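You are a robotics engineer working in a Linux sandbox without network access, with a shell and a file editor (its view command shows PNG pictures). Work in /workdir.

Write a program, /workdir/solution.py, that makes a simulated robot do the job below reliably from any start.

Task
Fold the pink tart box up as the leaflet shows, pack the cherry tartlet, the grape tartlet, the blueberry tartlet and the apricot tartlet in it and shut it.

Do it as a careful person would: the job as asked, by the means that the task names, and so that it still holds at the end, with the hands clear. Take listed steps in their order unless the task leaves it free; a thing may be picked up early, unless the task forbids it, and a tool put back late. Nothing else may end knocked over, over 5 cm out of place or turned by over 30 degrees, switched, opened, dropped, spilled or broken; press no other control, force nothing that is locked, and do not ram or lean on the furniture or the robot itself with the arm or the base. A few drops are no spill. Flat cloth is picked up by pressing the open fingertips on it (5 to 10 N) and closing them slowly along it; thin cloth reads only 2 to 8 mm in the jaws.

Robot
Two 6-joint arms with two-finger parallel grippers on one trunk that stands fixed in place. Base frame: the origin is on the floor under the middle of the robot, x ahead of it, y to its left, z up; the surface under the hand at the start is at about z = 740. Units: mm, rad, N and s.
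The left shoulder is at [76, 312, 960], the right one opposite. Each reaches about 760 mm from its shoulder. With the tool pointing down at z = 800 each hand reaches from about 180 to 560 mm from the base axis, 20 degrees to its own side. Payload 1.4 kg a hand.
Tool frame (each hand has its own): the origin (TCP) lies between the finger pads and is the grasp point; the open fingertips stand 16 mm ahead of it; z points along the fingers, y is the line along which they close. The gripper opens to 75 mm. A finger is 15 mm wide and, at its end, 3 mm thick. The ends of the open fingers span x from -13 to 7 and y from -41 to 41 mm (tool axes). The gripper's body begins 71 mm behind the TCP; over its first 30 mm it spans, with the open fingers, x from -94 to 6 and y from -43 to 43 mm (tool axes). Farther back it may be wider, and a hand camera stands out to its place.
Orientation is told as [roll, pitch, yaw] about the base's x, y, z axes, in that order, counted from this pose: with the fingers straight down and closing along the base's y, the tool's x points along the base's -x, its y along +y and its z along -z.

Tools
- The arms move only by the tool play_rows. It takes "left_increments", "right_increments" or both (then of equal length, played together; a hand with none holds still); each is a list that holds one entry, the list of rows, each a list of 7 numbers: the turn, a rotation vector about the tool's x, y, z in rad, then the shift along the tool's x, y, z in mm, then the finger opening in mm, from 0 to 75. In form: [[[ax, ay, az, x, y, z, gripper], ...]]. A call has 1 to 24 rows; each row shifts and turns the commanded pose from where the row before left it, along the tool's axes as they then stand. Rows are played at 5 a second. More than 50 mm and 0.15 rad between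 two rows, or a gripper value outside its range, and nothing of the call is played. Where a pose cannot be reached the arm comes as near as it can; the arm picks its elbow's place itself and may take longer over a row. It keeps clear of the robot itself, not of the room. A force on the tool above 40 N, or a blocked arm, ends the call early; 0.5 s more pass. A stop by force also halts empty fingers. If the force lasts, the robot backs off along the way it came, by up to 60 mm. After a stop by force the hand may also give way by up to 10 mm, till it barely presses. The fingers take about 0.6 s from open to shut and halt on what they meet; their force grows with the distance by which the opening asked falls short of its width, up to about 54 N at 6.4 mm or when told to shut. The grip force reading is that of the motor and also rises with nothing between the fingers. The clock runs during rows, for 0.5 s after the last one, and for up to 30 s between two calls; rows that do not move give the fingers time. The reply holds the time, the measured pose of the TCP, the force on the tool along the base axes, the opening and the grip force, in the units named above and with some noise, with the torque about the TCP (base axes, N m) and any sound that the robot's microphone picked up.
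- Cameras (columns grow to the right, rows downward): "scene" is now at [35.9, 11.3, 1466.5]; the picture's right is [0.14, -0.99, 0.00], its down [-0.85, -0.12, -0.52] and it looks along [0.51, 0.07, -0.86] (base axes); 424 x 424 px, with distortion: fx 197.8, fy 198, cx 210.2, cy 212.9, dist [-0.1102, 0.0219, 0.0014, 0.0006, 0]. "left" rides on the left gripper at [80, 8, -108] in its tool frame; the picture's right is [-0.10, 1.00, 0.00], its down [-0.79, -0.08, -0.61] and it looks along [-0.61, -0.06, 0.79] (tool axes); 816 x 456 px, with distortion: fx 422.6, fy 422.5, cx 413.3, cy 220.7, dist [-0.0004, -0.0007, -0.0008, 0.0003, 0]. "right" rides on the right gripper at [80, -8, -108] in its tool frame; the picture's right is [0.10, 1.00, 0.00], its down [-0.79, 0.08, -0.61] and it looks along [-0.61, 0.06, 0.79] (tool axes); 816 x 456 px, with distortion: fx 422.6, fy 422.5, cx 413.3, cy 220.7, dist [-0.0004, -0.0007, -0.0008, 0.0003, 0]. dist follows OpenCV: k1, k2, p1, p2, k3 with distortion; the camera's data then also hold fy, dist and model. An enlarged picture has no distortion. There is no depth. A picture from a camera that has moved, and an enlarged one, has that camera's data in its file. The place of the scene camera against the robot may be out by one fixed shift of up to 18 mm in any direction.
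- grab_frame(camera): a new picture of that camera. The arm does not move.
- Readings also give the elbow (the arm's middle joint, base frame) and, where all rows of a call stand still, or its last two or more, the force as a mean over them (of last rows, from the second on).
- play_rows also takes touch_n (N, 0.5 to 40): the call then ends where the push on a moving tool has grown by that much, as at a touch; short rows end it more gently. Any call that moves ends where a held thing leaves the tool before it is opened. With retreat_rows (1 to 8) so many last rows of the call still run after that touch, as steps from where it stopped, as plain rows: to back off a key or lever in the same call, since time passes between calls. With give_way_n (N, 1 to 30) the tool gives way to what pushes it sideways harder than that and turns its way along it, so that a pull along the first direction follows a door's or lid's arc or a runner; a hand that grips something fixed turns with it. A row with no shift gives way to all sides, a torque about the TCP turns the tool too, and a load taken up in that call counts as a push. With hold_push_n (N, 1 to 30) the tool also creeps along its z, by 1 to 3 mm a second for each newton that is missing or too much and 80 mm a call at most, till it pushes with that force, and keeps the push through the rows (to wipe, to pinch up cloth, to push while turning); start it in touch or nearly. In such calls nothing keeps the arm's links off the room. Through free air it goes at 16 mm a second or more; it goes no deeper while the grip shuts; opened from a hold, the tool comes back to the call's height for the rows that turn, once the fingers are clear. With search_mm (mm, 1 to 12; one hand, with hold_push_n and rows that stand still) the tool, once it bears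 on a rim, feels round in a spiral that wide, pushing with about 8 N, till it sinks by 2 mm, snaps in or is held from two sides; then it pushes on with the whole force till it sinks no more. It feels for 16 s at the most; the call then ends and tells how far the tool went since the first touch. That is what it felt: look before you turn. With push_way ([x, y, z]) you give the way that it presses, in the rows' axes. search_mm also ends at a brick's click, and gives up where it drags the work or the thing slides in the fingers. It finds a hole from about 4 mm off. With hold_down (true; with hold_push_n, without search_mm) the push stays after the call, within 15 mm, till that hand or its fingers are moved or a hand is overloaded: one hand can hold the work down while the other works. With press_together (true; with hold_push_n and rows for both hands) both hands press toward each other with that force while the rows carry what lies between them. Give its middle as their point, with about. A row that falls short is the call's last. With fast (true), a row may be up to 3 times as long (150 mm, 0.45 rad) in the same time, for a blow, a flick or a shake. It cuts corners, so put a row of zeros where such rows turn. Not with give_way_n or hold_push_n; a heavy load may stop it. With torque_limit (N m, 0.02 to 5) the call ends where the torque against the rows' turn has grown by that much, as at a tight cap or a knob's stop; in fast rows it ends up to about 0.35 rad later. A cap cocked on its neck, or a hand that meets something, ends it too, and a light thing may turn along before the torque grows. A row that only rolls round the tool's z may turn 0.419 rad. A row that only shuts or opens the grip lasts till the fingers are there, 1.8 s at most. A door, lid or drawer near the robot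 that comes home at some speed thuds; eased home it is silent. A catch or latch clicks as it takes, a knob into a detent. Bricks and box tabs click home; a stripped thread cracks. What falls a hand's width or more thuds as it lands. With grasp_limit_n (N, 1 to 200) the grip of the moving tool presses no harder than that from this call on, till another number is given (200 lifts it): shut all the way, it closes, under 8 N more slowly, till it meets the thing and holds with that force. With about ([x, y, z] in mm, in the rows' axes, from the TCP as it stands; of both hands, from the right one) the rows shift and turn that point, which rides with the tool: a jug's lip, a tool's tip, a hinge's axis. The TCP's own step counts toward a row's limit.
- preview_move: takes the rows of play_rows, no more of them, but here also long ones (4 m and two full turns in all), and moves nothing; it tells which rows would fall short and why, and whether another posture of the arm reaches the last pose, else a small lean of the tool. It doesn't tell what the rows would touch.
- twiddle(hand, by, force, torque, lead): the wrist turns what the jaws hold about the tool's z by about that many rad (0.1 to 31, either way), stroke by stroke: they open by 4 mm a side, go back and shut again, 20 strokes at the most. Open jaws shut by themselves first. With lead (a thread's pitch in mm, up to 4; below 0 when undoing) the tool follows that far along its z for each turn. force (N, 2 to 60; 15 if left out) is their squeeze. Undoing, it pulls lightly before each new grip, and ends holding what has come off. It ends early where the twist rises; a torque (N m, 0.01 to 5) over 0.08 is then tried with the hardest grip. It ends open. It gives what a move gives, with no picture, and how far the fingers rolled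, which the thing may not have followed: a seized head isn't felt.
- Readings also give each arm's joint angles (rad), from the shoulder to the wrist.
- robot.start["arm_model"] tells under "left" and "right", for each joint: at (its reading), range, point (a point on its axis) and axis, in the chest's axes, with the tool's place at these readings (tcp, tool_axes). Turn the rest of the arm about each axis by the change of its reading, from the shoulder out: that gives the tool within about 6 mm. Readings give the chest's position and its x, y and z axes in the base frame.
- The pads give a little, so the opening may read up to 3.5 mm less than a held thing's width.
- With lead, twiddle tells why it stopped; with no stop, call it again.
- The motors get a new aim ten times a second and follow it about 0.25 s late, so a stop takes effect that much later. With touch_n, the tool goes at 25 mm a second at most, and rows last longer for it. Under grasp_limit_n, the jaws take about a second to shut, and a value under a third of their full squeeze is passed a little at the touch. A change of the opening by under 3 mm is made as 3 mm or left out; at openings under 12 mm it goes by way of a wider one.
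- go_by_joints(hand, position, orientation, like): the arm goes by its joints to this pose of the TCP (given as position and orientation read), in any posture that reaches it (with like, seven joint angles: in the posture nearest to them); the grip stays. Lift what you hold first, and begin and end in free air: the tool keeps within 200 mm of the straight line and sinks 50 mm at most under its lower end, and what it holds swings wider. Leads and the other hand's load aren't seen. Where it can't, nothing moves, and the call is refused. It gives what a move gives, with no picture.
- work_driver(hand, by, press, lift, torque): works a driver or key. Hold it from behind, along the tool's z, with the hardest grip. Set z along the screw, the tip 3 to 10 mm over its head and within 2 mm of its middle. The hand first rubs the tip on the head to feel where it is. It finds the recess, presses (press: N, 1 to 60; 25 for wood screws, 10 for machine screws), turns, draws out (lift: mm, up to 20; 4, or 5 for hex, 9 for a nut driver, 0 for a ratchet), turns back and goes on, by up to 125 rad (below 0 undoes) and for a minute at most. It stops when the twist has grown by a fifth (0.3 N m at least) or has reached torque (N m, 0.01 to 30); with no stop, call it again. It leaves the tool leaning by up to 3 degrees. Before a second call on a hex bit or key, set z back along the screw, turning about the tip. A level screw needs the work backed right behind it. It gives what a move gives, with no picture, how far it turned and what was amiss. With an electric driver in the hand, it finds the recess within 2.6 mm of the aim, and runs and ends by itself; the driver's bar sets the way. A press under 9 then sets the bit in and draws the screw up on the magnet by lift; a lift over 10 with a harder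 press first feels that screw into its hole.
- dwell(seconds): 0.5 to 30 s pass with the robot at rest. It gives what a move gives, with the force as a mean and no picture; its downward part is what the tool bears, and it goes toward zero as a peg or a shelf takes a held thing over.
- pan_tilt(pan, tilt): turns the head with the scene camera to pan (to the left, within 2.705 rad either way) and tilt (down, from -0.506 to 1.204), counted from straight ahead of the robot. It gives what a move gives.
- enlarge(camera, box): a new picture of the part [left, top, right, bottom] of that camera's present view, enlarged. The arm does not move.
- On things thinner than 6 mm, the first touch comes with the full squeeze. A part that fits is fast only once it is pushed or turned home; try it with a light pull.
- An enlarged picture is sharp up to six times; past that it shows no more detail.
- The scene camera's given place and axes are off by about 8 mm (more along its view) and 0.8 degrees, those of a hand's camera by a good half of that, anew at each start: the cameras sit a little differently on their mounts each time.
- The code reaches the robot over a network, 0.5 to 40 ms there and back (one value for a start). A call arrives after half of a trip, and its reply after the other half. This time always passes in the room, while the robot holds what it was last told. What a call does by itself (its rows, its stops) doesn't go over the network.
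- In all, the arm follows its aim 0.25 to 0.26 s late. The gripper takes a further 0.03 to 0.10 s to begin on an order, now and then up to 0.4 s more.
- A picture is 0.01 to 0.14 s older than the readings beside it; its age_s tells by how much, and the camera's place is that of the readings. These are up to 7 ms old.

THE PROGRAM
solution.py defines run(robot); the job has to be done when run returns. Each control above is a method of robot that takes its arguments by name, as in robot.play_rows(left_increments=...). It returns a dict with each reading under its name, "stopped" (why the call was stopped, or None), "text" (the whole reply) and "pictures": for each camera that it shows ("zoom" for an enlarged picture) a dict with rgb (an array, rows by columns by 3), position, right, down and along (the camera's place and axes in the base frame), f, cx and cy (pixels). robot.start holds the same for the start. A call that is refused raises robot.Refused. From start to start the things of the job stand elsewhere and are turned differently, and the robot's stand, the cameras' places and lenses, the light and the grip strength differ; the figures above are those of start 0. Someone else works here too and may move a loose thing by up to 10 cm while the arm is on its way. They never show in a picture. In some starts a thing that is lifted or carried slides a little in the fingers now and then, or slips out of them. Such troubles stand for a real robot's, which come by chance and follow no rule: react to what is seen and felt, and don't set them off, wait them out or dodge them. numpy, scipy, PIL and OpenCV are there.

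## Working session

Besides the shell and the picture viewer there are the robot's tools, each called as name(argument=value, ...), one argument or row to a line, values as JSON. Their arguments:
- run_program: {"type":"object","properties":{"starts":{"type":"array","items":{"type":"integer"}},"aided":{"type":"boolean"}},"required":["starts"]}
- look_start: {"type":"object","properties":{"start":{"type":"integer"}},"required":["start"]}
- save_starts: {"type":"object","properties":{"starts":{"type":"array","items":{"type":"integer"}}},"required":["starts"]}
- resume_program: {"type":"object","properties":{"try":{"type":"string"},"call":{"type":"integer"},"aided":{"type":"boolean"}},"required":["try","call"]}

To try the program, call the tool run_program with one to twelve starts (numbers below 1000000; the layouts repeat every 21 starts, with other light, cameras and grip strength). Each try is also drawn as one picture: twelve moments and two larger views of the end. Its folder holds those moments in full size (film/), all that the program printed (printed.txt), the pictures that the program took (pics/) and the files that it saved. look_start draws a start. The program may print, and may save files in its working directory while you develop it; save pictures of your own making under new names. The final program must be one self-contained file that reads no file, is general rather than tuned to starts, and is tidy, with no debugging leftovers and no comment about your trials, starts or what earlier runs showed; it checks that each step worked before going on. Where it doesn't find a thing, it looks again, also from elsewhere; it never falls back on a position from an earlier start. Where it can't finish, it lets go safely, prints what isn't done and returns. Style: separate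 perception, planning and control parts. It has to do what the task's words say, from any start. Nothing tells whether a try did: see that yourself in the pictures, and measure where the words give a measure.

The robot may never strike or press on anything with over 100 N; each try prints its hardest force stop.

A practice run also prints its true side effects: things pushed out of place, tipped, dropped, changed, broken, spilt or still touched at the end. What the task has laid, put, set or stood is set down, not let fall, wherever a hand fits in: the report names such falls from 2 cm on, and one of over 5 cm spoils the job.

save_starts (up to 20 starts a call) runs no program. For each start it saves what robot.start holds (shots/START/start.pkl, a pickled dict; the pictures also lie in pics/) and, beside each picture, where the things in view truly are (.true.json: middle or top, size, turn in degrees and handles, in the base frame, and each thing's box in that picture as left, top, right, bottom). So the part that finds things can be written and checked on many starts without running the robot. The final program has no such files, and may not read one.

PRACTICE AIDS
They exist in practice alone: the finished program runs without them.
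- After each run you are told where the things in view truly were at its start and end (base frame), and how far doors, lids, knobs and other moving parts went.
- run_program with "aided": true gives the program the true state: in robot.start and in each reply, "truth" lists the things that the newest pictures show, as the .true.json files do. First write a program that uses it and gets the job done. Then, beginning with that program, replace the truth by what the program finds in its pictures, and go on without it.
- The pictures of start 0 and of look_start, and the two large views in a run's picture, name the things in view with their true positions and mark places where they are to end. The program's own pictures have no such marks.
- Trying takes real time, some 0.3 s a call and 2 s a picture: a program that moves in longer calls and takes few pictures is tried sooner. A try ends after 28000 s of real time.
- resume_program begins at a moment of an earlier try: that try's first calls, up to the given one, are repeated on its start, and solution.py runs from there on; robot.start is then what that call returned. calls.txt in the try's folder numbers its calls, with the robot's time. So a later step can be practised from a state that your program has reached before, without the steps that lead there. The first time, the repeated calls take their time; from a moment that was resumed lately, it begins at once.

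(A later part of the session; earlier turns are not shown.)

run_program(
  starts=[201,202,203,204,205,206,207,208,209,210,211,212],
  aided=true,
)

```text
start 201: the program ran to its end; ended at 1116 s after 692 calls; force stops 0; side effects: none; picture: runs/105_start201/film.png
truly, at the start (base frame, mm): pink tart box middle [510.0, -142.0, 742.0], turned 180.0 degrees; cherry tartlet middle [628.0, 162.0, 762.0], turned 96.0 degrees; pink tart box inside top [510.0, -143.0, 743.0], turned 180.0 degrees; grape tartlet middle [619.0, 248.0, 762.0], turned 119.0 degrees; blueberry tartlet middle [528.0, 151.0, 762.0], turned 142.0 degrees; apricot tartlet middle [519.0, 237.0, 762.0], turned 165.0 degrees; pink tart box right front ear middle [404.0, -29.0, 741.0], turned to 0.0 degrees (shut 90.0, open 0.0); pink tart box right side middle [404.0, -141.0, 742.0], turned to -0.0 degrees (shut 90.0, open 0.0); pink tart box right back ear middle [404.0, -252.0, 742.0], turned to -0.0 degrees (shut 90.0, open 0.0); pink tart box front wall middle [510.0, -30.0, 741.0], turned to 0.0 degrees (shut 90.0, open 0.0); pink tart box wall top middle [510.0, -2.0, 741.0], turned to -0.0 degrees (shut 90.0, open 0.0); pink tart box inner wall middle [510.0, 25.0, 741.0], turned to -0.0 degrees (shut 90.0, open 0.0); pink tart box back wall middle [510.0, -253.0, 742.0], turned to -0.0 degrees (shut 90.0, open 0.0); pink tart box left front ear middle [616.0, -29.0, 741.0], turned to 0.0 degrees (shut 90.0, open 0.0); pink tart box right lid wing middle [414.0, -362.0, 741.0], turned to 0.0 degrees (shut 90.0, open 0.0); pink tart box left side middle [616.0, -142.0, 742.0], turned to -0.0 degrees (shut 90.0, open 0.0)
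truly, at the end (base frame, mm): pink tart box middle [379.0, -133.0, 741.0], turned 178.0 degrees; pink tart box right back ear middle [321.0, -215.0, 766.0], turned to 89.4 degrees (shut 90.0, open 0.0); pink tart box back wall middle [375.0, -221.0, 766.0], turned to 87.7 degrees (shut 90.0, open 0.0); pink tart box right lid wing middle [302.0, -135.0, 768.0], turned to 91.5 degrees (shut 90.0, open 0.0); pink tart box right side middle [297.0, -130.0, 766.0], turned to 90.0 degrees (shut 90.0, open 0.0); pink tart box lid middle [379.0, -140.0, 787.0], turned to 94.7 degrees (shut 90.0, open 0.0); pink tart box left lid wing middle [456.0, -141.0, 768.0], turned to 90.2 degrees (shut 90.0, open 0.0); pink tart box left side middle [460.0, -137.0, 766.0], turned to 89.6 degrees (shut 90.0, open 0.0); pink tart box right front ear middle [330.0, -48.0, 766.0], turned to 89.6 degrees (shut 90.0, open 0.0); pink tart box wall top middle [382.0, -50.0, 791.0], turned to 90.3 degrees (shut 90.0, open 0.0); pink tart box lid flap middle [382.0, -58.0, 764.0], turned to 85.1 degrees (shut 90.0, open 0.0); pink tart box inner wall middle [382.0, -54.0, 766.0], turned to 88.9 degrees (shut 90.0, open 0.0)
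truly, parts that move: pink tart box right front ear turns from 90 (shut) to 0 (open) degrees: 0 at the start, -78.2 to 152.7 on the way, 89.6 at the end; pink tart box right side turns from 90 (shut) to 0 (open) degrees: -0 at the start, -0 to 161 on the way, 90 at the end; pink tart box right back ear turns from 90 (shut) to 0 (open) degrees: -0 at the start, -77.8 to 155.5 on the way, 89.4 at the end; pink tart box front wall turns from 90 (shut) to 0 (open) degrees: 0 at the start, -1.1 to 91.1 on the way, 89.4 at the end; pink tart box wall top turns from 90 (shut) to 0 (open) degrees: -0 at the start, -0.2 to 98.2 on the way, 90.3 at the end; pink tart box inner wall turns from 90 (shut) to 0 (open) degrees: -0 at the start, -0 to 110.6 on the way, 88.9 at the end; pink tart box back wall turns from 90 (shut) to 0 (open) degrees: -0 at the start, -0.9 to 90.5 on the way, 87.7 at the end; pink tart box left front ear turns from 90 (shut) to 0 (open) degrees: 0 at the start, -21.9 to 152.7 on the way, 89.6 at the end

start 202: the program ran to its end; ended at 1323 s after 786 calls; force stops 1, the hardest at 40 N; side effects: none; picture: runs/105_start202/film.png
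truly, at the start (base frame, mm): pink tart box middle [510.0, -142.0, 742.0], turned 180.0 degrees; cherry tartlet middle [547.0, 182.0, 762.0], turned 100.0 degrees; pink tart box inside top [510.0, -143.0, 743.0], turned 180.0 degrees; grape tartlet middle [532.0, 267.0, 762.0], turned 123.0 degrees; blueberry tartlet middle [448.0, 164.0, 762.0], turned 146.0 degrees; apricot tartlet middle [433.0, 249.0, 762.0], turned 169.0 degrees; pastry board middle [490.0, 216.0, 746.0], turned 100.0 degrees; pink tart box right front ear middle [404.0, -29.0, 741.0], turned to 0.0 degrees (shut 90.0, open 0.0); pink tart box right side middle [404.0, -141.0, 742.0], turned to -0.0 degrees (shut 90.0, open 0.0); pink tart box inner wall middle [510.0, 25.0, 741.0], turned to -0.0 degrees (shut 90.0, open 0.0); pink tart box wall top middle [510.0, -2.0, 741.0], turned to -0.0 degrees (shut 90.0, open 0.0); pink tart box front wall middle [510.0, -30.0, 741.0], turned to 0.0 degrees (shut 90.0, open 0.0); pink tart box right back ear middle [404.0, -252.0, 742.0], turned to -0.0 degrees (shut 90.0, open 0.0); pink tart box left front ear middle [616.0, -29.0, 741.0], turned to 0.0 degrees (shut 90.0, open 0.0); pink tart box back wall middle [510.0, -253.0, 742.0], turned to -0.0 degrees (shut 90.0, open 0.0); pink tart box right lid wing middle [414.0, -362.0, 741.0], turned to 0.0 degrees (shut 90.0, open 0.0)
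truly, at the end (base frame, mm): pink tart box middle [374.0, -134.0, 741.0], turned 179.0 degrees; pink tart box inside top [374.0, -136.0, 743.0], turned 179.0 degrees; pink tart box right back ear middle [319.0, -217.0, 766.0], turned to 89.5 degrees (shut 90.0, open 0.0); pink tart box back wall middle [372.0, -222.0, 766.0], turned to 87.9 degrees (shut 90.0, open 0.0); pink tart box right lid wing middle [298.0, -138.0, 768.0], turned to 93.6 degrees (shut 90.0, open 0.0); pink tart box right side middle [292.0, -133.0, 766.0], turned to 90.4 degrees (shut 90.0, open 0.0); pink tart box lid middle [373.0, -141.0, 787.0], turned to 94.4 degrees (shut 90.0, open 0.0); pastry board middle [490.0, 216.0, 746.0], turned 100.0 degrees; pink tart box left lid wing middle [450.0, -140.0, 768.0], turned to 90.3 degrees (shut 90.0, open 0.0); pink tart box left side middle [455.0, -136.0, 766.0], turned to 89.6 degrees (shut 90.0, open 0.0); pink tart box wall top middle [375.0, -51.0, 791.0], turned to 90.1 degrees (shut 90.0, open 0.0); pink tart box lid flap middle [375.0, -59.0, 764.0], turned to 85.4 degrees (shut 90.0, open 0.0); pink tart box inner wall middle [375.0, -55.0, 766.0], turned to 89.1 degrees (shut 90.0, open 0.0)
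truly, parts that move: pink tart box right front ear turns from 90 (shut) to 0 (open) degrees: 0 at the start, -77 to 159.9 on the way, 89.6 at the end; pink tart box right side turns from 90 (shut) to 0 (open) degrees: -0 at the start, -0.1 to 160.5 on the way, 90.4 at the end; pink tart box inner wall turns from 90 (shut) to 0 (open) degrees: -0 at the start, -0 to 110.4 on the way, 89.1 at the end; pink tart box wall top turns from 90 (shut) to 0 (open) degrees: -0 at the start, -0.2 to 98.5 on the way, 90.1 at the end; pink tart box front wall turns from 90 (shut) to 0 (open) degrees: 0 at the start, -0.6 to 91.1 on the way, 89.4 at the end; pink tart box right back ear turns from 90 (shut) to 0 (open) degrees: -0 at the start, -76.9 to 152.7 on the way, 89.5 at the end; pink tart box left front ear turns from 90 (shut) to 0 (open) degrees: 0 at the start, -25.3 to 155.7 on the way, 89.6 at the end; pink tart box back wall turns from 90 (shut) to 0 (open) degrees: -0 at the start, -1.1 to 90.5 on the way, 87.9 at the end

start 203: the program ran to its end; ended at 1140 s after 732 calls; force stops 0; side effects: none; picture: runs/105_start203/film.png
truly, at the start (base frame, mm): pink tart box middle [410.0, -241.0, 742.0], turned 180.0 degrees; cherry tartlet middle [373.0, 181.0, 762.0], turned 164.0 degrees; pink tart box inside top [410.0, -243.0, 743.0], turned 180.0 degrees; grape tartlet middle [290.0, 205.0, 762.0], turned -173.0 degrees; blueberry tartlet middle [345.0, 85.0, 762.0], turned -150.0 degrees; apricot tartlet middle [262.0, 109.0, 762.0], turned -127.0 degrees; pastry board middle [317.0, 145.0, 746.0], turned 164.0 degrees; pink tart box right front ear middle [304.0, -129.0, 741.0], turned to 0.0 degrees (shut 90.0, open 0.0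); pink tart box right side middle [304.0, -241.0, 742.0], turned to -0.0 degrees (shut 90.0, open 0.0); pink tart box front wall middle [410.0, -130.0, 741.0], turned to 0.0 degrees (shut 90.0, open 0.0); pink tart box wall top middle [410.0, -102.0, 741.0], turned to -0.0 degrees (shut 90.0, open 0.0); pink tart box inner wall middle [410.0, -75.0, 741.0], turned to -0.0 degrees (shut 90.0, open 0.0); pink tart box right back ear middle [304.0, -352.0, 742.0], turned to -0.0 degrees (shut 90.0, open 0.0); pink tart box back wall middle [410.0, -353.0, 742.0], turned to -0.0 degrees (shut 90.0, open 0.0); pink tart box left front ear middle [516.0, -129.0, 741.0], turned to 0.0 degrees (shut 90.0, open 0.0); pink tart box left side middle [516.0, -242.0, 742.0], turned to -0.0 degrees (shut 90.0, open 0.0)
truly, at the end (base frame, mm): pink tart box middle [380.0, -157.0, 741.0], turned 178.0 degrees; pink tart box inside top [380.0, -159.0, 743.0], turned 178.0 degrees; pink tart box right back ear middle [323.0, -239.0, 766.0], turned to 89.4 degrees (shut 90.0, open 0.0); pink tart box back wall middle [377.0, -245.0, 766.0], turned to 87.6 degrees (shut 90.0, open 0.0); pink tart box right lid wing middle [304.0, -159.0, 768.0], turned to 95.2 degrees (shut 90.0, open 0.0); pink tart box right side middle [298.0, -154.0, 766.0], turned to 90.0 degrees (shut 90.0, open 0.0); pink tart box lid middle [380.0, -164.0, 787.0], turned to 94.7 degrees (shut 90.0, open 0.0); pastry board middle [317.0, 145.0, 746.0], turned 164.0 degrees; pink tart box left lid wing middle [457.0, -165.0, 768.0], turned to 90.3 degrees (shut 90.0, open 0.0); pink tart box left side middle [461.0, -160.0, 766.0], turned to 89.6 degrees (shut 90.0, open 0.0); pink tart box right front ear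 middle [331.0, -72.0, 766.0], turned to 89.6 degrees (shut 90.0, open 0.0); pink tart box wall top middle [383.0, -74.0, 790.0], turned to 91.2 degrees (shut 90.0, open 0.0); pink tart box lid flap middle [383.0, -82.0, 764.0], turned to 84.8 degrees (shut 90.0, open 0.0); pink tart box inner wall middle [383.0, -78.0, 766.0], turned to 88.2 degrees (shut 90.0, open 0.0); pink tart box front wall middle [383.0, -70.0, 766.0], turned to 89.4 degrees (shut 90.0, open 0.0)
truly, parts that move: pink tart box right front ear turns from 90 (shut) to 0 (open) degrees: 0 at the start, -77.9 to 155.4 on the way, 89.6 at the end; pink tart box right side turns from 90 (shut) to 0 (open) degrees: -0 at the start, -0 to 160.8 on the way, 90 at the end; pink tart box front wall turns from 90 (shut) to 0 (open) degrees: 0 at the start, 0 to 91 on the way, 89.4 at the end; pink tart box wall top turns from 90 (shut) to 0 (open) degrees: -0 at the start, -0.2 to 98.3 on the way, 91.2 at the end; pink tart box inner wall turns from 90 (shut) to 0 (open) degrees: -0 at the start, -0 to 110.4 on the way, 88.2 at the end; pink tart box right back ear turns from 90 (shut) to 0 (open) degrees: -0 at the start, -77.8 to 153 on the way, 89.4 at the end; pink tart box back wall turns from 90 (shut) to 0 (open) degrees: -0 at the start, -1 to 90.5 on the way, 87.6 at the end; pink tart box left front ear turns from 90 (shut) to 0 (open) degrees: 0 at the start, -20.8 to 154.2 on the way, 89.6 at the end

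start 204: the program ran to its end; ended at 1071 s after 666 calls; force stops 1, the hardest at 40 N; side effects: none; picture: runs/105_start204/film.png
truly, at the start (base frame, mm): pink tart box middle [510.0, -191.0, 742.0], turned 180.0 degrees; cherry tartlet middle [494.0, 230.0, 762.0], turned 148.0 degrees; grape tartlet middle [421.0, 276.0, 762.0], turned 171.0 degrees; blueberry tartlet middle [440.0, 146.0, 762.0], turned -166.0 degrees; apricot tartlet middle [367.0, 192.0, 762.0], turned -143.0 degrees; pink tart box right front ear middle [404.0, -79.0, 741.0], turned to 0.0 degrees (shut 90.0, open 0.0); pink tart box right side middle [404.0, -191.0, 742.0], turned to -0.0 degrees (shut 90.0, open 0.0); pink tart box front wall middle [510.0, -80.0, 741.0], turned to 0.0 degrees (shut 90.0, open 0.0); pink tart box wall top middle [510.0, -52.0, 741.0], turned to -0.0 degrees (shut 90.0, open 0.0); pink tart box inner wall middle [510.0, -25.0, 741.0], turned to -0.0 degrees (shut 90.0, open 0.0); pink tart box right back ear middle [404.0, -302.0, 742.0], turned to -0.0 degrees (shut 90.0, open 0.0); pink tart box left front ear middle [616.0, -79.0, 741.0], turned to 0.0 degrees (shut 90.0, open 0.0); pink tart box back wall middle [510.0, -303.0, 742.0], turned to -0.0 degrees (shut 90.0, open 0.0); pastry board middle [430.0, 211.0, 746.0], turned 148.0 degrees; pink tart box left side middle [616.0, -191.0, 742.0], turned to -0.0 degrees (shut 90.0, open 0.0); pink tart box right lid wing middle [414.0, -412.0, 741.0], turned to 0.0 degrees (shut 90.0, open 0.0)
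truly, at the end (base frame, mm): pink tart box middle [380.0, -124.0, 741.0], turned 180.0 degrees; pink tart box inside top [380.0, -125.0, 743.0], turned 180.0 degrees; pink tart box right back ear middle [326.0, -207.0, 766.0], turned to 89.6 degrees (shut 90.0, open 0.0); pink tart box back wall middle [380.0, -210.0, 766.0], turned to 89.5 degrees (shut 90.0, open 0.0); pastry board middle [430.0, 211.0, 746.0], turned 148.0 degrees; pink tart box right lid wing middle [306.0, -126.0, 768.0], turned to 97.3 degrees (shut 90.0, open 0.0); pink tart box right side middle [299.0, -123.0, 766.0], turned to 90.7 degrees (shut 90.0, open 0.0); pink tart box lid middle [380.0, -129.0, 787.0], turned to 92.8 degrees (shut 90.0, open 0.0); pink tart box left lid wing middle [457.0, -127.0, 768.0], turned to 90.3 degrees (shut 90.0, open 0.0); pink tart box left side middle [462.0, -124.0, 766.0], turned to 89.5 degrees (shut 90.0, open 0.0)
truly, parts that move: pink tart box right front ear turns from 90 (shut) to 0 (open) degrees: 0 at the start, -77 to 155.4 on the way, 89.6 at the end; pink tart box right side turns from 90 (shut) to 0 (open) degrees: -0 at the start, -0.1 to 160.4 on the way, 90.7 at the end; pink tart box front wall turns from 90 (shut) to 0 (open) degrees: 0 at the start, 0 to 91.3 on the way, 89.4 at the end; pink tart box wall top turns from 90 (shut) to 0 (open) degrees: -0 at the start, -0.2 to 98.5 on the way, 90.7 at the end; pink tart box inner wall turns from 90 (shut) to 0 (open) degrees: -0 at the start, -0 to 110.2 on the way, 88.4 at the end; pink tart box right back ear turns from 90 (shut) to 0 (open) degrees: -0 at the start, -77 to 151.6 on the way, 89.6 at the end; pink tart box left front ear turns from 90 (shut) to 0 (open) degrees: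 0 at the start, -19.2 to 153.5 on the way, 89.6 at the end; pink tart box back wall turns from 90 (shut) to 0 (open) degrees: -0 at the start, -0.9 to 90.5 on the way, 89.5 at the end

start 205: the program ran to its end; ended at 1086 s after 681 calls; force stops 1, the hardest at 40 N; side effects: none; picture: runs/105_start205/film.png
truly, at the start (base frame, mm): pink tart box middle [510.0, -142.0, 742.0], turned 180.0 degrees; cherry tartlet middle [506.0, 201.0, 762.0], turned 99.0 degrees; pink tart box inside top [510.0, -143.0, 743.0], turned 180.0 degrees; grape tartlet middle [493.0, 286.0, 762.0], turned 122.0 degrees; blueberry tartlet middle [408.0, 186.0, 762.0], turned 145.0 degrees; apricot tartlet middle [394.0, 271.0, 762.0], turned 168.0 degrees; pink tart box right side middle [404.0, -141.0, 742.0], turned to -0.0 degrees (shut 90.0, open 0.0); pink tart box right front ear middle [404.0, -29.0, 741.0], turned to 0.0 degrees (shut 90.0, open 0.0); pink tart box right back ear middle [404.0, -252.0, 742.0], turned to -0.0 degrees (shut 90.0, open 0.0); pink tart box front wall middle [510.0, -30.0, 741.0], turned to 0.0 degrees (shut 90.0, open 0.0); pink tart box wall top middle [510.0, -2.0, 741.0], turned to -0.0 degrees (shut 90.0, open 0.0); pink tart box inner wall middle [510.0, 25.0, 741.0], turned to -0.0 degrees (shut 90.0, open 0.0); pink tart box back wall middle [510.0, -253.0, 742.0], turned to -0.0 degrees (shut 90.0, open 0.0); pink tart box right lid wing middle [414.0, -362.0, 741.0], turned to 0.0 degrees (shut 90.0, open 0.0); pink tart box left side middle [616.0, -142.0, 742.0], turned to -0.0 degrees (shut 90.0, open 0.0); pink tart box left front ear middle [616.0, -29.0, 741.0], turned to 0.0 degrees (shut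 90.0, open 0.0)
truly, at the end (base frame, mm): pink tart box middle [389.0, -125.0, 741.0], turned 179.0 degrees; pink tart box inside top [389.0, -127.0, 743.0], turned 179.0 degrees; pink tart box right back ear middle [334.0, -208.0, 766.0], turned to 89.5 degrees (shut 90.0, open 0.0); pink tart box back wall middle [388.0, -213.0, 766.0], turned to 87.6 degrees (shut 90.0, open 0.0); pink tart box right lid wing middle [313.0, -129.0, 768.0], turned to 94.6 degrees (shut 90.0, open 0.0); pink tart box right side middle [307.0, -124.0, 766.0], turned to 90.1 degrees (shut 90.0, open 0.0); pastry board middle [450.0, 236.0, 746.0], turned 99.0 degrees; pink tart box lid middle [388.0, -132.0, 787.0], turned to 94.7 degrees (shut 90.0, open 0.0); pink tart box left lid wing middle [465.0, -130.0, 768.0], turned to 90.7 degrees (shut 90.0, open 0.0); pink tart box left side middle [470.0, -126.0, 766.0], turned to 89.6 degrees (shut 90.0, open 0.0); pink tart box right front ear middle [337.0, -41.0, 766.0], turned to 89.6 degrees (shut 90.0, open 0.0); pink tart box wall top middle [390.0, -41.0, 791.0], turned to 90.3 degrees (shut 90.0, open 0.0); pink tart box lid flap middle [389.0, -50.0, 764.0], turned to 85.0 degrees (shut 90.0, open 0.0)
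truly, parts that move: pink tart box right side turns from 90 (shut) to 0 (open) degrees: -0 at the start, -0 to 160.7 on the way, 90.1 at the end; pink tart box right front ear turns from 90 (shut) to 0 (open) degrees: 0 at the start, -77.9 to 155.7 on the way, 89.6 at the end; pink tart box right back ear turns from 90 (shut) to 0 (open) degrees: -0 at the start, -77.8 to 150.8 on the way, 89.5 at the end; pink tart box front wall turns from 90 (shut) to 0 (open) degrees: 0 at the start, 0 to 91.2 on the way, 89.4 at the end; pink tart box wall top turns from 90 (shut) to 0 (open) degrees: -0 at the start, -0.2 to 98.3 on the way, 90.3 at the end; pink tart box inner wall turns from 90 (shut) to 0 (open) degrees: -0 at the start, -0 to 103 on the way, 88.9 at the end; pink tart box back wall turns from 90 (shut) to 0 (open) degrees: -0 at the start, -0.7 to 90.5 on the way, 87.6 at the end; pink tart box right lid wing turns from 90 (shut) to 0 (open) degrees: 0 at the start, 0 to 164.6 on the way, 94.6 at the end

start 206: the program ran to its end; ended at 1079 s after 667 calls; force stops 0; side effects: none; picture: runs/105_start206/film.png
truly, at the start (base frame, mm): pink tart box middle [460.0, -191.0, 742.0], turned 180.0 degrees; cherry tartlet middle [458.0, 164.0, 762.0], turned 94.0 degrees; grape tartlet middle [452.0, 249.0, 762.0], turned 117.0 degrees; blueberry tartlet middle [358.0, 157.0, 762.0], turned 140.0 degrees; apricot tartlet middle [352.0, 242.0, 762.0], turned 163.0 degrees; pink tart box right front ear middle [354.0, -79.0, 741.0], turned to 0.0 degrees (shut 90.0, open 0.0); pink tart box right side middle [354.0, -191.0, 742.0], turned to -0.0 degrees (shut 90.0, open 0.0); pink tart box front wall middle [460.0, -80.0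, 741.0], turned to 0.0 degrees (shut 90.0, open 0.0); pink tart box wall top middle [460.0, -52.0, 741.0], turned to -0.0 degrees (shut 90.0, open 0.0); pink tart box inner wall middle [460.0, -25.0, 741.0], turned to -0.0 degrees (shut 90.0, open 0.0); pink tart box right back ear middle [354.0, -302.0, 742.0], turned to -0.0 degrees (shut 90.0, open 0.0); pink tart box back wall middle [460.0, -303.0, 742.0], turned to -0.0 degrees (shut 90.0, open 0.0); pink tart box left front ear middle [566.0, -79.0, 741.0], turned to 0.0 degrees (shut 90.0, open 0.0); pastry board middle [405.0, 203.0, 746.0], turned 94.0 degrees; pink tart box left side middle [566.0, -192.0, 742.0], turned to -0.0 degrees (shut 90.0, open 0.0); pink tart box right lid wing middle [364.0, -412.0, 741.0], turned to 0.0 degrees (shut 90.0, open 0.0)
truly, at the end (base frame, mm): pink tart box middle [376.0, -126.0, 741.0], turned -180.0 degrees; pink tart box inside top [376.0, -128.0, 743.0], turned -180.0 degrees; pink tart box right back ear middle [323.0, -210.0, 766.0], turned to 89.4 degrees (shut 90.0, open 0.0); pink tart box back wall middle [377.0, -213.0, 766.0], turned to 87.6 degrees (shut 90.0, open 0.0); pink tart box right lid wing middle [300.0, -131.0, 768.0], turned to 93.3 degrees (shut 90.0, open 0.0); pink tart box right side middle [295.0, -126.0, 766.0], turned to 89.9 degrees (shut 90.0, open 0.0); pastry board middle [405.0, 203.0, 746.0], turned 94.0 degrees; pink tart box lid middle [376.0, -133.0, 787.0], turned to 94.7 degrees (shut 90.0, open 0.0); pink tart box left lid wing middle [453.0, -130.0, 768.0], turned to 90.1 degrees (shut 90.0, open 0.0); pink tart box left side middle [458.0, -125.0, 766.0], turned to 89.7 degrees (shut 90.0, open 0.0); pink tart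 box right front ear middle [323.0, -43.0, 766.0], turned to 89.6 degrees (shut 90.0, open 0.0); pink tart box wall top middle [376.0, -42.0, 791.0], turned to 90.2 degrees (shut 90.0, open 0.0); pink tart box lid flap middle [376.0, -51.0, 764.0], turned to 85.0 degrees (shut 90.0, open 0.0); pink tart box inner wall middle [376.0, -46.0, 766.0], turned to 88.9 degrees (shut 90.0, open 0.0)
truly, parts that move: pink tart box right front ear turns from 90 (shut) to 0 (open) degrees: 0 at the start, -76.1 to 152.2 on the way, 89.6 at the end; pink tart box right side turns from 90 (shut) to 0 (open) degrees: -0 at the start, -0 to 159.9 on the way, 89.9 at the end; pink tart box front wall turns from 90 (shut) to 0 (open) degrees: 0 at the start, 0 to 91 on the way, 89.4 at the end; pink tart box wall top turns from 90 (shut) to 0 (open) degrees: -0 at the start, -0.2 to 98.2 on the way, 90.2 at the end; pink tart box inner wall turns from 90 (shut) to 0 (open) degrees: -0 at the start, -0 to 110.5 on the way, 88.9 at the end; pink tart box right back ear turns from 90 (shut) to 0 (open) degrees: -0 at the start, -76.1 to 154.7 on the way, 89.4 at the end; pink tart box back wall turns from 90 (shut) to 0 (open) degrees: -0 at the start, -1 to 90.5 on the way, 87.6 at the end; pink tart box left front ear turns from 90 (shut) to 0 (open) degrees: 0 at the start, -25.4 to 155.1 on the way, 89.6 at the end

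start 207: the program ran to its end; ended at 1114 s after 679 calls; force stops 0; side effects: none; picture: runs/105_start207/film.png
truly, at the start (base frame, mm): pink tart box middle [460.0, -141.0, 742.0], turned 180.0 degrees; cherry tartlet middle [408.0, 332.0, 762.0], turned -96.0 degrees; pink tart box inside top [460.0, -143.0, 743.0], turned 180.0 degrees; grape tartlet middle [399.0, 247.0, 762.0], turned -73.0 degrees; blueberry tartlet middle [507.0, 321.0, 762.0], turned -50.0 degrees; apricot tartlet middle [498.0, 236.0, 762.0], turned -27.0 degrees; pink tart box right front ear middle [354.0, -29.0, 741.0], turned to 0.0 degrees (shut 90.0, open 0.0); pink tart box right side middle [354.0, -141.0, 742.0], turned to -0.0 degrees (shut 90.0, open 0.0); pink tart box front wall middle [460.0, -30.0, 741.0], turned to 0.0 degrees (shut 90.0, open 0.0); pink tart box wall top middle [460.0, -2.0, 741.0], turned to -0.0 degrees (shut 90.0, open 0.0); pink tart box inner wall middle [460.0, 25.0, 741.0], turned to -0.0 degrees (shut 90.0, open 0.0); pink tart box right back ear middle [354.0, -252.0, 742.0], turned to -0.0 degrees (shut 90.0, open 0.0); pink tart box back wall middle [460.0, -253.0, 742.0], turned to -0.0 degrees (shut 90.0, open 0.0); pink tart box left front ear middle [566.0, -29.0, 741.0], turned to 0.0 degrees (shut 90.0, open 0.0); pink tart box left side middle [566.0, -141.0, 742.0], turned to -0.0 degrees (shut 90.0, open 0.0); pastry board middle [453.0, 284.0, 746.0], turned -96.0 degrees
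truly, at the end (base frame, mm): pink tart box middle [370.0, -130.0, 741.0], turned -178.0 degrees; pink tart box right back ear middle [319.0, -215.0, 766.0], turned to 89.5 degrees (shut 90.0, open 0.0); pink tart box back wall middle [373.0, -218.0, 766.0], turned to 87.6 degrees (shut 90.0, open 0.0); pastry board middle [453.0, 284.0, 746.0], turned -96.0 degrees; pink tart box right lid wing middle [294.0, -137.0, 768.0], turned to 92.0 degrees (shut 90.0, open 0.0); pink tart box right side middle [288.0, -133.0, 766.0], turned to 90.4 degrees (shut 90.0, open 0.0); pink tart box lid middle [370.0, -137.0, 787.0], turned to 94.7 degrees (shut 90.0, open 0.0); pink tart box left lid wing middle [447.0, -132.0, 768.0], turned to 90.1 degrees (shut 90.0, open 0.0); pink tart box left side middle [451.0, -128.0, 766.0], turned to 89.7 degrees (shut 90.0, open 0.0); pink tart box wall top middle [367.0, -47.0, 791.0], turned to 89.9 degrees (shut 90.0, open 0.0); pink tart box lid flap middle [367.0, -55.0, 764.0], turned to 85.0 degrees (shut 90.0, open 0.0); pink tart box inner wall middle [367.0, -51.0, 766.0], turned to 89.2 degrees (shut 90.0, open 0.0); pink tart box front wall middle [367.0, -44.0, 766.0], turned to 89.4 degrees (shut 90.0, open 0.0)
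truly, parts that move: pink tart box right front ear turns from 90 (shut) to 0 (open) degrees: 0 at the start, -77.6 to 154.8 on the way, 89.6 at the end; pink tart box right side turns from 90 (shut) to 0 (open) degrees: -0 at the start, -0 to 160.7 on the way, 90.4 at the end; pink tart box front wall turns from 90 (shut) to 0 (open) degrees: 0 at the start, 0 to 90.6 on the way, 89.4 at the end; pink tart box wall top turns from 90 (shut) to 0 (open) degrees: -0 at the start, -0.2 to 98.3 on the way, 89.9 at the end; pink tart box inner wall turns from 90 (shut) to 0 (open) degrees: -0 at the start, -0 to 111.3 on the way, 89.2 at the end; pink tart box right back ear turns from 90 (shut) to 0 (open) degrees: -0 at the start, -77.6 to 151.4 on the way, 89.5 at the end; pink tart box back wall turns from 90 (shut) to 0 (open) degrees: -0 at the start, -0.9 to 90.5 on the way, 87.6 at the end; pink tart box left front ear turns from 90 (shut) to 0 (open) degrees: 0 at the start, -25.1 to 155.4 on the way, 89.6 at the end

start 208: the program ran to its end; ended at 1073 s after 666 calls; force stops 0; side effects: none; picture: runs/105_start208/film.png
truly, at the start (base frame, mm): pink tart box middle [460.0, -191.0, 742.0], turned 180.0 degrees; cherry tartlet middle [291.0, 106.0, 762.0], turned -17.0 degrees; pink tart box inside top [460.0, -193.0, 743.0], turned 180.0 degrees; grape tartlet middle [374.0, 82.0, 762.0], turned 6.0 degrees; blueberry tartlet middle [320.0, 202.0, 762.0], turned 29.0 degrees; apricot tartlet middle [403.0, 177.0, 762.0], turned 52.0 degrees; pastry board middle [347.0, 142.0, 746.0], turned -17.0 degrees; pink tart box right front ear middle [354.0, -79.0, 741.0], turned to 0.0 degrees (shut 90.0, open 0.0); pink tart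 box inner wall middle [460.0, -25.0, 741.0], turned to -0.0 degrees (shut 90.0, open 0.0); pink tart box right side middle [354.0, -191.0, 742.0], turned to -0.0 degrees (shut 90.0, open 0.0); pink tart box wall top middle [460.0, -52.0, 741.0], turned to -0.0 degrees (shut 90.0, open 0.0); pink tart box front wall middle [460.0, -80.0, 741.0], turned to 0.0 degrees (shut 90.0, open 0.0); pink tart box right back ear middle [354.0, -302.0, 742.0], turned to -0.0 degrees (shut 90.0, open 0.0); pink tart box left front ear middle [566.0, -79.0, 741.0], turned to 0.0 degrees (shut 90.0, open 0.0); pink tart box back wall middle [460.0, -303.0, 742.0], turned to -0.0 degrees (shut 90.0, open 0.0); pink tart box left side middle [566.0, -192.0, 742.0], turned to -0.0 degrees (shut 90.0, open 0.0)
truly, at the end (base frame, mm): pink tart box middle [372.0, -137.0, 741.0], turned 179.0 degrees; pink tart box right back ear middle [316.0, -220.0, 766.0], turned to 89.5 degrees (shut 90.0, open 0.0); pink tart box back wall middle [370.0, -225.0, 766.0], turned to 87.6 degrees (shut 90.0, open 0.0); pink tart box right lid wing middle [296.0, -141.0, 768.0], turned to 94.4 degrees (shut 90.0, open 0.0); pink tart box right side middle [290.0, -136.0, 766.0], turned to 90.1 degrees (shut 90.0, open 0.0); pink tart box lid middle [372.0, -144.0, 787.0], turned to 94.7 degrees (shut 90.0, open 0.0); pastry board middle [347.0, 142.0, 746.0], turned -17.0 degrees; pink tart box left lid wing middle [449.0, -144.0, 768.0], turned to 88.9 degrees (shut 90.0, open 0.0); pink tart box left side middle [453.0, -139.0, 766.0], turned to 89.6 degrees (shut 90.0, open 0.0); pink tart box right front ear middle [321.0, -53.0, 766.0], turned to 89.6 degrees (shut 90.0, open 0.0); pink tart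 box wall top middle [373.0, -54.0, 790.0], turned to 92.0 degrees (shut 90.0, open 0.0); pink tart box lid flap middle [373.0, -62.0, 764.0], turned to 85.0 degrees (shut 90.0, open 0.0); pink tart box inner wall middle [373.0, -58.0, 766.0], turned to 87.1 degrees (shut 90.0, open 0.0); pink tart box front wall middle [374.0, -51.0, 766.0], turned to 89.4 degrees (shut 90.0, open 0.0)
truly, parts that move: pink tart box right front ear turns from 90 (shut) to 0 (open) degrees: 0 at the start, -77.6 to 155.3 on the way, 89.6 at the end; pink tart box inner wall turns from 90 (shut) to 0 (open) degrees: -0 at the start, -0 to 110.1 on the way, 87.1 at the end; pink tart box right side turns from 90 (shut) to 0 (open) degrees: -0 at the start, -0 to 161 on the way, 90.1 at the end; pink tart box wall top turns from 90 (shut) to 0 (open) degrees: -0 at the start, -0.2 to 98.4 on the way, 92 at the end; pink tart box front wall turns from 90 (shut) to 0 (open) degrees: 0 at the start, 0 to 91.2 on the way, 89.4 at the end; pink tart box right back ear turns from 90 (shut) to 0 (open) degrees: -0 at the start, -77.4 to 152.6 on the way, 89.5 at the end; pink tart box left front ear turns from 90 (shut) to 0 (open) degrees: 0 at the start, -25.6 to 157.9 on the way, 89.6 at the end; pink tart box back wall turns from 90 (shut) to 0 (open) degrees: -0 at the start, -0.7 to 90.5 on the way, 87.6 at the end

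start 209: the program ran to its end; ended at 1087 s after 690 calls; force stops 0; side effects: none; picture: runs/105_start209/film.png
truly, at the start (base frame, mm): pink tart box middle [460.0, -254.0, 742.0], turned -180.0 degrees; cherry tartlet middle [418.0, 32.0, 762.0], turned 80.0 degrees; pink tart box inside top [460.0, -256.0, 743.0], turned -180.0 degrees; grape tartlet middle [432.0, 117.0, 762.0], turned 103.0 degrees; blueberry tartlet middle [319.0, 49.0, 762.0], turned 126.0 degrees; apricot tartlet middle [334.0, 134.0, 762.0], turned 149.0 degrees; pastry board middle [376.0, 83.0, 746.0], turned 80.0 degrees; pink tart box right front ear middle [354.0, -142.0, 741.0], turned to 0.0 degrees (shut 90.0, open 0.0); pink tart box right side middle [354.0, -254.0, 742.0], turned to -0.0 degrees (shut 90.0, open 0.0); pink tart box front wall middle [460.0, -143.0, 741.0], turned to 0.0 degrees (shut 90.0, open 0.0); pink tart box wall top middle [460.0, -115.0, 741.0], turned to -0.0 degrees (shut 90.0, open 0.0); pink tart box inner wall middle [460.0, -87.0, 741.0], turned to -0.0 degrees (shut 90.0, open 0.0); pink tart box right back ear middle [354.0, -365.0, 742.0], turned to -0.0 degrees (shut 90.0, open 0.0); pink tart box back wall middle [460.0, -365.0, 742.0], turned to -0.0 degrees (shut 90.0, open 0.0); pink tart box left front ear middle [566.0, -141.0, 741.0], turned to 0.0 degrees (shut 90.0, open 0.0); pink tart box left side middle [566.0, -254.0, 742.0], turned to -0.0 degrees (shut 90.0, open 0.0)
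truly, at the end (base frame, mm): pink tart box middle [380.0, -139.0, 741.0], turned 177.0 degrees; pink tart box right back ear middle [321.0, -220.0, 766.0], turned to 89.6 degrees (shut 90.0, open 0.0); pink tart box back wall middle [375.0, -227.0, 766.0], turned to 88.3 degrees (shut 90.0, open 0.0); pink tart box right lid wing middle [303.0, -139.0, 768.0], turned to 92.1 degrees (shut 90.0, open 0.0); pink tart box right side middle [298.0, -135.0, 766.0], turned to 89.6 degrees (shut 90.0, open 0.0); pink tart box lid middle [379.0, -146.0, 787.0], turned to 94.0 degrees (shut 90.0, open 0.0); pink tart box left lid wing middle [456.0, -147.0, 768.0], turned to 90.5 degrees (shut 90.0, open 0.0); pink tart box left side middle [461.0, -144.0, 766.0], turned to 89.6 degrees (shut 90.0, open 0.0); pastry board middle [375.0, 89.0, 746.0], turned 83.0 degrees; pink tart box right front ear middle [332.0, -53.0, 766.0], turned to 89.6 degrees (shut 90.0, open 0.0); pink tart box wall top middle [384.0, -56.0, 790.0], turned to 90.6 degrees (shut 90.0, open 0.0); pink tart box lid flap middle [384.0, -64.0, 764.0], turned to 85.8 degrees (shut 90.0, open 0.0); pink tart box inner wall middle [384.0, -60.0, 766.0], turned to 88.6 degrees (shut 90.0, open 0.0); pink tart box front wall middle [384.0, -53.0, 766.0], turned to 89.4 degrees (shut 90.0, open 0.0)
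truly, parts that move: pink tart box right front ear turns from 90 (shut) to 0 (open) degrees: 0 at the start, -78.6 to 154.1 on the way, 89.6 at the end; pink tart box right side turns from 90 (shut) to 0 (open) degrees: -0 at the start, -0 to 161.1 on the way, 89.6 at the end; pink tart box front wall turns from 90 (shut) to 0 (open) degrees: 0 at the start, -0.6 to 91.2 on the way, 89.4 at the end; pink tart box wall top turns from 90 (shut) to 0 (open) degrees: -0 at the start, -0.2 to 98.5 on the way, 90.6 at the end; pink tart box inner wall turns from 90 (shut) to 0 (open) degrees: -0 at the start, -0 to 111.4 on the way, 88.6 at the end; pink tart box right back ear turns from 90 (shut) to 0 (open) degrees: -0 at the start, -74.8 to 150.1 on the way, 89.6 at the end; pink tart box back wall turns from 90 (shut) to 0 (open) degrees: -0 at the start, -0.7 to 90.5 on the way, 88.3 at the end; pink tart box left front ear turns from 90 (shut) to 0 (open) degrees: 0 at the start, -16.8 to 152.1 on the way, 89.6 at the end

start 210: the program ran to its end; ended at 1130 s after 700 calls; force stops 0; side effects: none; picture: runs/105_start210/film.png
truly, at the start (base frame, mm): pink tart box middle [360.0, -191.0, 742.0], turned 180.0 degrees; cherry tartlet middle [362.0, 165.0, 762.0], turned -51.0 degrees; pink tart box inside top [360.0, -193.0, 743.0], turned 180.0 degrees; grape tartlet middle [415.0, 98.0, 762.0], turned -28.0 degrees; blueberry tartlet middle [440.0, 228.0, 762.0], turned -5.0 degrees; apricot tartlet middle [494.0, 160.0, 762.0], turned 18.0 degrees; pastry board middle [428.0, 163.0, 746.0], turned -51.0 degrees; pink tart box front wall middle [360.0, -80.0, 741.0], turned to 0.0 degrees (shut 90.0, open 0.0); pink tart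 box right front ear middle [254.0, -79.0, 741.0], turned to 0.0 degrees (shut 90.0, open 0.0); pink tart box wall top middle [360.0, -52.0, 741.0], turned to -0.0 degrees (shut 90.0, open 0.0); pink tart box right side middle [254.0, -191.0, 742.0], turned to -0.0 degrees (shut 90.0, open 0.0); pink tart box inner wall middle [360.0, -25.0, 741.0], turned to -0.0 degrees (shut 90.0, open 0.0); pink tart box left front ear middle [466.0, -79.0, 741.0], turned to 0.0 degrees (shut 90.0, open 0.0); pink tart box left side middle [466.0, -191.0, 742.0], turned to -0.0 degrees (shut 90.0, open 0.0); pink tart box back wall middle [360.0, -303.0, 742.0], turned to -0.0 degrees (shut 90.0, open 0.0); pink tart box right back ear middle [254.0, -302.0, 742.0], turned to -0.0 degrees (shut 90.0, open 0.0)
truly, at the end (base frame, mm): pink tart box middle [374.0, -137.0, 741.0], turned -179.0 degrees; pink tart box right back ear middle [322.0, -222.0, 766.0], turned to 89.4 degrees (shut 90.0, open 0.0); pink tart box back wall middle [376.0, -225.0, 766.0], turned to 87.6 degrees (shut 90.0, open 0.0); pink tart box right lid wing middle [299.0, -143.0, 768.0], turned to 95.8 degrees (shut 90.0, open 0.0); pink tart box right side middle [293.0, -139.0, 766.0], turned to 89.8 degrees (shut 90.0, open 0.0); pink tart box lid middle [374.0, -144.0, 787.0], turned to 94.7 degrees (shut 90.0, open 0.0); pastry board middle [428.0, 163.0, 746.0], turned -51.0 degrees; pink tart box left lid wing middle [451.0, -140.0, 768.0], turned to 90.8 degrees (shut 90.0, open 0.0); pink tart box left side middle [456.0, -135.0, 766.0], turned to 89.6 degrees (shut 90.0, open 0.0); pink tart box wall top middle [372.0, -54.0, 791.0], turned to 88.9 degrees (shut 90.0, open 0.0); pink tart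 box lid flap middle [373.0, -62.0, 764.0], turned to 85.0 degrees (shut 90.0, open 0.0); pink tart box inner wall middle [372.0, -57.0, 766.0], turned to 90.3 degrees (shut 90.0, open 0.0); pink tart box front wall middle [372.0, -50.0, 766.0], turned to 89.4 degrees (shut 90.0, open 0.0)
truly, parts that move: pink tart box front wall turns from 90 (shut) to 0 (open) degrees: 0 at the start, -0.9 to 90.6 on the way, 89.4 at the end; pink tart box right front ear turns from 90 (shut) to 0 (open) degrees: 0 at the start, -78.5 to 148.9 on the way, 89.6 at the end; pink tart box wall top turns from 90 (shut) to 0 (open) degrees: -0 at the start, -0.2 to 98.3 on the way, 88.9 at the end; pink tart box right side turns from 90 (shut) to 0 (open) degrees: -0 at the start, -0 to 161.2 on the way, 89.8 at the end; pink tart box inner wall turns from 90 (shut) to 0 (open) degrees: -0 at the start, -0 to 111.4 on the way, 90.3 at the end; pink tart box left front ear turns from 90 (shut) to 0 (open) degrees: 0 at the start, -26.5 to 162.2 on the way, 89.6 at the end; pink tart box left side turns from 90 (shut) to 0 (open) degrees: -0 at the start, -0 to 145.8 on the way, 89.6 at the end; pink tart box back wall turns from 90 (shut) to 0 (open) degrees: -0 at the start, -0.9 to 90.5 on the way, 87.6 at the end

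start 211: the program ran to its end; ended at 1062 s after 655 calls; force stops 1, the hardest at 40 N; side effects: none; picture: runs/105_start211/film.png
truly, at the start (base frame, mm): pink tart box middle [460.0, -191.0, 742.0], turned 180.0 degrees; cherry tartlet middle [558.0, 253.0, 762.0], turned 159.0 degrees; pink tart box inside top [460.0, -193.0, 743.0], turned 180.0 degrees; grape tartlet middle [478.0, 283.0, 762.0], turned -178.0 degrees; blueberry tartlet middle [523.0, 160.0, 762.0], turned -155.0 degrees; apricot tartlet middle [442.0, 190.0, 762.0], turned -132.0 degrees; pink tart box right front ear middle [354.0, -79.0, 741.0], turned to 0.0 degrees (shut 90.0, open 0.0); pink tart box right side middle [354.0, -191.0, 742.0], turned to -0.0 degrees (shut 90.0, open 0.0); pink tart box front wall middle [460.0, -80.0, 741.0], turned to 0.0 degrees (shut 90.0, open 0.0); pink tart box wall top middle [460.0, -52.0, 741.0], turned to -0.0 degrees (shut 90.0, open 0.0); pink tart box inner wall middle [460.0, -25.0, 741.0], turned to -0.0 degrees (shut 90.0, open 0.0); pink tart box right back ear middle [354.0, -302.0, 742.0], turned to -0.0 degrees (shut 90.0, open 0.0); pink tart box back wall middle [460.0, -303.0, 742.0], turned to -0.0 degrees (shut 90.0, open 0.0); pink tart box left front ear middle [566.0, -79.0, 741.0], turned to 0.0 degrees (shut 90.0, open 0.0); pink tart box left side middle [566.0, -192.0, 742.0], turned to -0.0 degrees (shut 90.0, open 0.0); pink tart box right lid wing middle [364.0, -412.0, 741.0], turned to 0.0 degrees (shut 90.0, open 0.0)
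truly, at the end (base frame, mm): pink tart box middle [379.0, -133.0, 741.0], turned -180.0 degrees; pink tart box inside top [379.0, -134.0, 743.0], turned -180.0 degrees; pink tart box right back ear middle [325.0, -216.0, 766.0], turned to 89.5 degrees (shut 90.0, open 0.0); pink tart box back wall middle [379.0, -220.0, 766.0], turned to 87.6 degrees (shut 90.0, open 0.0); pink tart box right lid wing middle [304.0, -137.0, 768.0], turned to 96.8 degrees (shut 90.0, open 0.0); pink tart box right side middle [297.0, -133.0, 766.0], turned to 90.4 degrees (shut 90.0, open 0.0); pink tart box lid middle [379.0, -140.0, 787.0], turned to 94.7 degrees (shut 90.0, open 0.0); pastry board middle [500.0, 222.0, 746.0], turned 159.0 degrees; pink tart box left lid wing middle [455.0, -137.0, 768.0], turned to 90.7 degrees (shut 90.0, open 0.0); pink tart box left side middle [460.0, -132.0, 766.0], turned to 89.6 degrees (shut 90.0, open 0.0); pink tart box wall top middle [378.0, -49.0, 791.0], turned to 90.2 degrees (shut 90.0, open 0.0); pink tart box lid flap middle [378.0, -57.0, 764.0], turned to 85.0 degrees (shut 90.0, open 0.0); pink tart box inner wall middle [378.0, -53.0, 766.0], turned to 88.9 degrees (shut 90.0, open 0.0); pink tart box front wall middle [378.0, -46.0, 766.0], turned to 89.4 degrees (shut 90.0, open 0.0)
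truly, parts that move: pink tart box right front ear turns from 90 (shut) to 0 (open) degrees: 0 at the start, -78.1 to 151.5 on the way, 89.6 at the end; pink tart box right side turns from 90 (shut) to 0 (open) degrees: -0 at the start, -0 to 160.9 on the way, 90.4 at the end; pink tart box front wall turns from 90 (shut) to 0 (open) degrees: 0 at the start, 0 to 91.3 on the way, 89.4 at the end; pink tart box wall top turns from 90 (shut) to 0 (open) degrees: -0 at the start, -0.2 to 98.4 on the way, 90.2 at the end; pink tart box inner wall turns from 90 (shut) to 0 (open) degrees: -0 at the start, -0 to 110.5 on the way, 88.9 at the end; pink tart box right back ear turns from 90 (shut) to 0 (open) degrees: -0 at the start, -78.1 to 152.2 on the way, 89.5 at the end; pink tart box back wall turns from 90 (shut) to 0 (open) degrees: -0 at the start, -0.9 to 90.5 on the way, 87.6 at the end; pink tart box left front ear turns from 90 (shut) to 0 (open) degrees: 0 at the start, -22.4 to 164.2 on the way, 89.6 at the end

start 212: the program ran to its end; ended at 1086 s after 682 calls; force stops 0; side effects: none; picture: runs/105_start212/film.png
truly, at the start (base frame, mm): pink tart box middle [460.0, -191.0, 742.0], turned 180.0 degrees; cherry tartlet middle [446.0, 250.0, 762.0], turned 151.0 degrees; pink tart box inside top [460.0, -193.0, 743.0], turned 180.0 degrees; grape tartlet middle [370.0, 292.0, 762.0], turned 174.0 degrees; blueberry tartlet middle [398.0, 163.0, 762.0], turned -163.0 degrees; apricot tartlet middle [323.0, 204.0, 762.0], turned -140.0 degrees; pastry board middle [384.0, 227.0, 746.0], turned 151.0 degrees; pink tart box right front ear middle [354.0, -79.0, 741.0], turned to 0.0 degrees (shut 90.0, open 0.0);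 pink tart box right side middle [354.0, -191.0, 742.0], turned to -0.0 degrees (shut 90.0, open 0.0); pink tart box inner wall middle [460.0, -25.0, 741.0], turned to -0.0 degrees (shut 90.0, open 0.0); pink tart box front wall middle [460.0, -80.0, 741.0], turned to 0.0 degrees (shut 90.0, open 0.0); pink tart box wall top middle [460.0, -52.0, 741.0], turned to -0.0 degrees (shut 90.0, open 0.0); pink tart box right back ear middle [354.0, -302.0, 742.0], turned to -0.0 degrees (shut 90.0, open 0.0); pink tart box back wall middle [460.0, -303.0, 742.0], turned to -0.0 degrees (shut 90.0, open 0.0); pink tart box left front ear middle [566.0, -79.0, 741.0], turned to 0.0 degrees (shut 90.0, open 0.0); pink tart box left side middle [566.0, -192.0, 742.0], turned to -0.0 degrees (shut 90.0, open 0.0)
truly, at the end (base frame, mm): pink tart box middle [384.0, -118.0, 741.0], turned 179.0 degrees; pink tart box inside top [384.0, -120.0, 743.0], turned 179.0 degrees; pink tart box right back ear middle [329.0, -201.0, 766.0], turned to 89.5 degrees (shut 90.0, open 0.0); pink tart box back wall middle [383.0, -206.0, 766.0], turned to 87.7 degrees (shut 90.0, open 0.0); pastry board middle [384.0, 227.0, 746.0], turned 151.0 degrees; pink tart box right lid wing middle [308.0, -121.0, 768.0], turned to 93.8 degrees (shut 90.0, open 0.0); pink tart box right side middle [303.0, -117.0, 766.0], turned to 90.5 degrees (shut 90.0, open 0.0); pink tart box lid middle [384.0, -125.0, 787.0], turned to 94.6 degrees (shut 90.0, open 0.0); pink tart box left lid wing middle [461.0, -124.0, 768.0], turned to 90.6 degrees (shut 90.0, open 0.0); pink tart box left side middle [466.0, -119.0, 766.0], turned to 89.6 degrees (shut 90.0, open 0.0)
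truly, parts that move: pink tart box right front ear turns from 90 (shut) to 0 (open) degrees: 0 at the start, -78.1 to 155.7 on the way, 89.6 at the end; pink tart box right side turns from 90 (shut) to 0 (open) degrees: -0 at the start, -0 to 160.8 on the way, 90.5 at the end; pink tart box inner wall turns from 90 (shut) to 0 (open) degrees: -0 at the start, -0 to 109.4 on the way, 90.1 at the end; pink tart box front wall turns from 90 (shut) to 0 (open) degrees: 0 at the start, 0 to 91.1 on the way, 89.4 at the end; pink tart box wall top turns from 90 (shut) to 0 (open) degrees: -0 at the start, -0.2 to 98.3 on the way, 89.1 at the end; pink tart box right back ear turns from 90 (shut) to 0 (open) degrees: -0 at the start, -74.5 to 152.2 on the way, 89.5 at the end; pink tart box back wall turns from 90 (shut) to 0 (open) degrees: -0 at the start, -0.9 to 90.5 on the way, 87.7 at the end; pink tart box left front ear turns from 90 (shut) to 0 (open) degrees: 0 at the start, -23.2 to 154.1 on the way, 89.6 at the end
```

```bash
cd /workdir; for r in runs/105_*; do echo $r; grep -E "Trying|Moving|Packing|Carrying|Folding|slope|END" $r/out.txt | cut -c1-330; done
```

```text
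runs/105_start201
slope 0.229 True
END 692 1116.1 (379,-133,1)y-2 NS=90 FS=90 NFE=90 NBE=89 FBE=89 rim=90 back=88 lid=95 NW=92 FW=90 
runs/105_start202
Folding the far side: a move was cut short (stopped in row 12 (right hand): the force on the tool passed its limit at 40 N (the readings are from after the stop); the commanded pose is now the measured one).
Trying to fold the flap and wings: the far wing does not stay up.
slope 0.096 True
END 786 1323.2 (374,-134,1)y-1 NS=90 FS=90 NFE=90 NBE=90 FBE=89 back=88 lid=94 NW=94 FW=90 
runs/105_start203
Trying to raise the back wall: the right arm cannot reach [ 473. -254.  914.].
slope 0.224 False
slope -0.020 True
END 732 1140.1 (380,-157,1)y-2 NS=90 FS=90 NFE=90 NBE=89 FBE=89 back=88 lid=95 NW=95 FW=90 
runs/105_start204
slope 0.060 True
END 666 1070.8 (380,-124,1)y0 NS=91 FS=90 NFE=90 NBE=90 FBE=90 back=90 lid=93 NW=97 FW=90 
runs/105_start205
Folding the near side: a move was cut short (stopped in row 8 (right hand): the force on the tool passed its limit at 40 N (the readings are from after the stop); the commanded pose is now the measured one).
slope 0.082 True
END 681 1085.8 (389,-125,1)y-1 NS=90 FS=90 NFE=90 NBE=90 FBE=89 back=88 lid=95 NW=95 FW=91 
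runs/105_start206
slope 0.072 True
END 667 1078.5 (376,-126,1)y0 NS=90 FS=90 NFE=90 NBE=89 FBE=90 back=88 lid=95 NW=93 FW=90 
runs/105_start207
slope 0.080 True
END 679 1114.2 (370,-130,1)y2 NS=90 FS=90 NFE=90 NBE=90 FBE=90 back=88 lid=95 NW=92 FW=90 
runs/105_start208
slope 0.098 True
END 666 1072.9 (372,-137,1)y-1 NS=90 FS=90 NFE=90 NBE=90 FBE=90 back=88 lid=95 NW=94 FW=89 
runs/105_start209
slope 0.086 True
END 690 1087.0 (380,-139,1)y-3 NS=90 FS=90 NFE=90 NBE=90 FBE=90 back=88 lid=94 NW=92 FW=90 
runs/105_start210
slope 0.218 True
END 700 1129.7 (374,-137,1)y1 NS=90 FS=90 NFE=90 NBE=89 FBE=90 back=88 lid=95 NW=96 FW=91 
runs/105_start211
slope 0.030 True
END 655 1062.3 (379,-133,1)y0 NS=90 FS=90 NFE=90 NBE=90 FBE=89 back=88 lid=95 NW=97 FW=91 
runs/105_start212
slope -0.015 True
END 682 1085.7 (384,-118,1)y-1 NS=90 FS=90 NFE=90 NBE=90 FBE=89 back=88 lid=95 NW=94 FW=91 
```

```bash
cd /workdir && grep -h -A2 "carry_tartlet" runs/105_*/out.txt | grep "look#" | awk '{print $3}' | sort -n | tr '\n' ' '
```

```text
0.53 0.80 0.80 0.81 0.88 0.90 0.91 0.92 0.92 0.92 0.93 0.94 0.95 0.95 0.95 0.95 0.96 0.96 0.96 0.96 0.96 0.96 0.97 0.97 0.97 0.97 0.97 0.98 0.98 0.98 0.98 0.98 0.98 0.99 0.99 0.99 0.99 0.99 0.99 0.99 0.99 0.99 0.99 1.00 1.00 1.00 1.00 1.00 1.00 1.00 
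```

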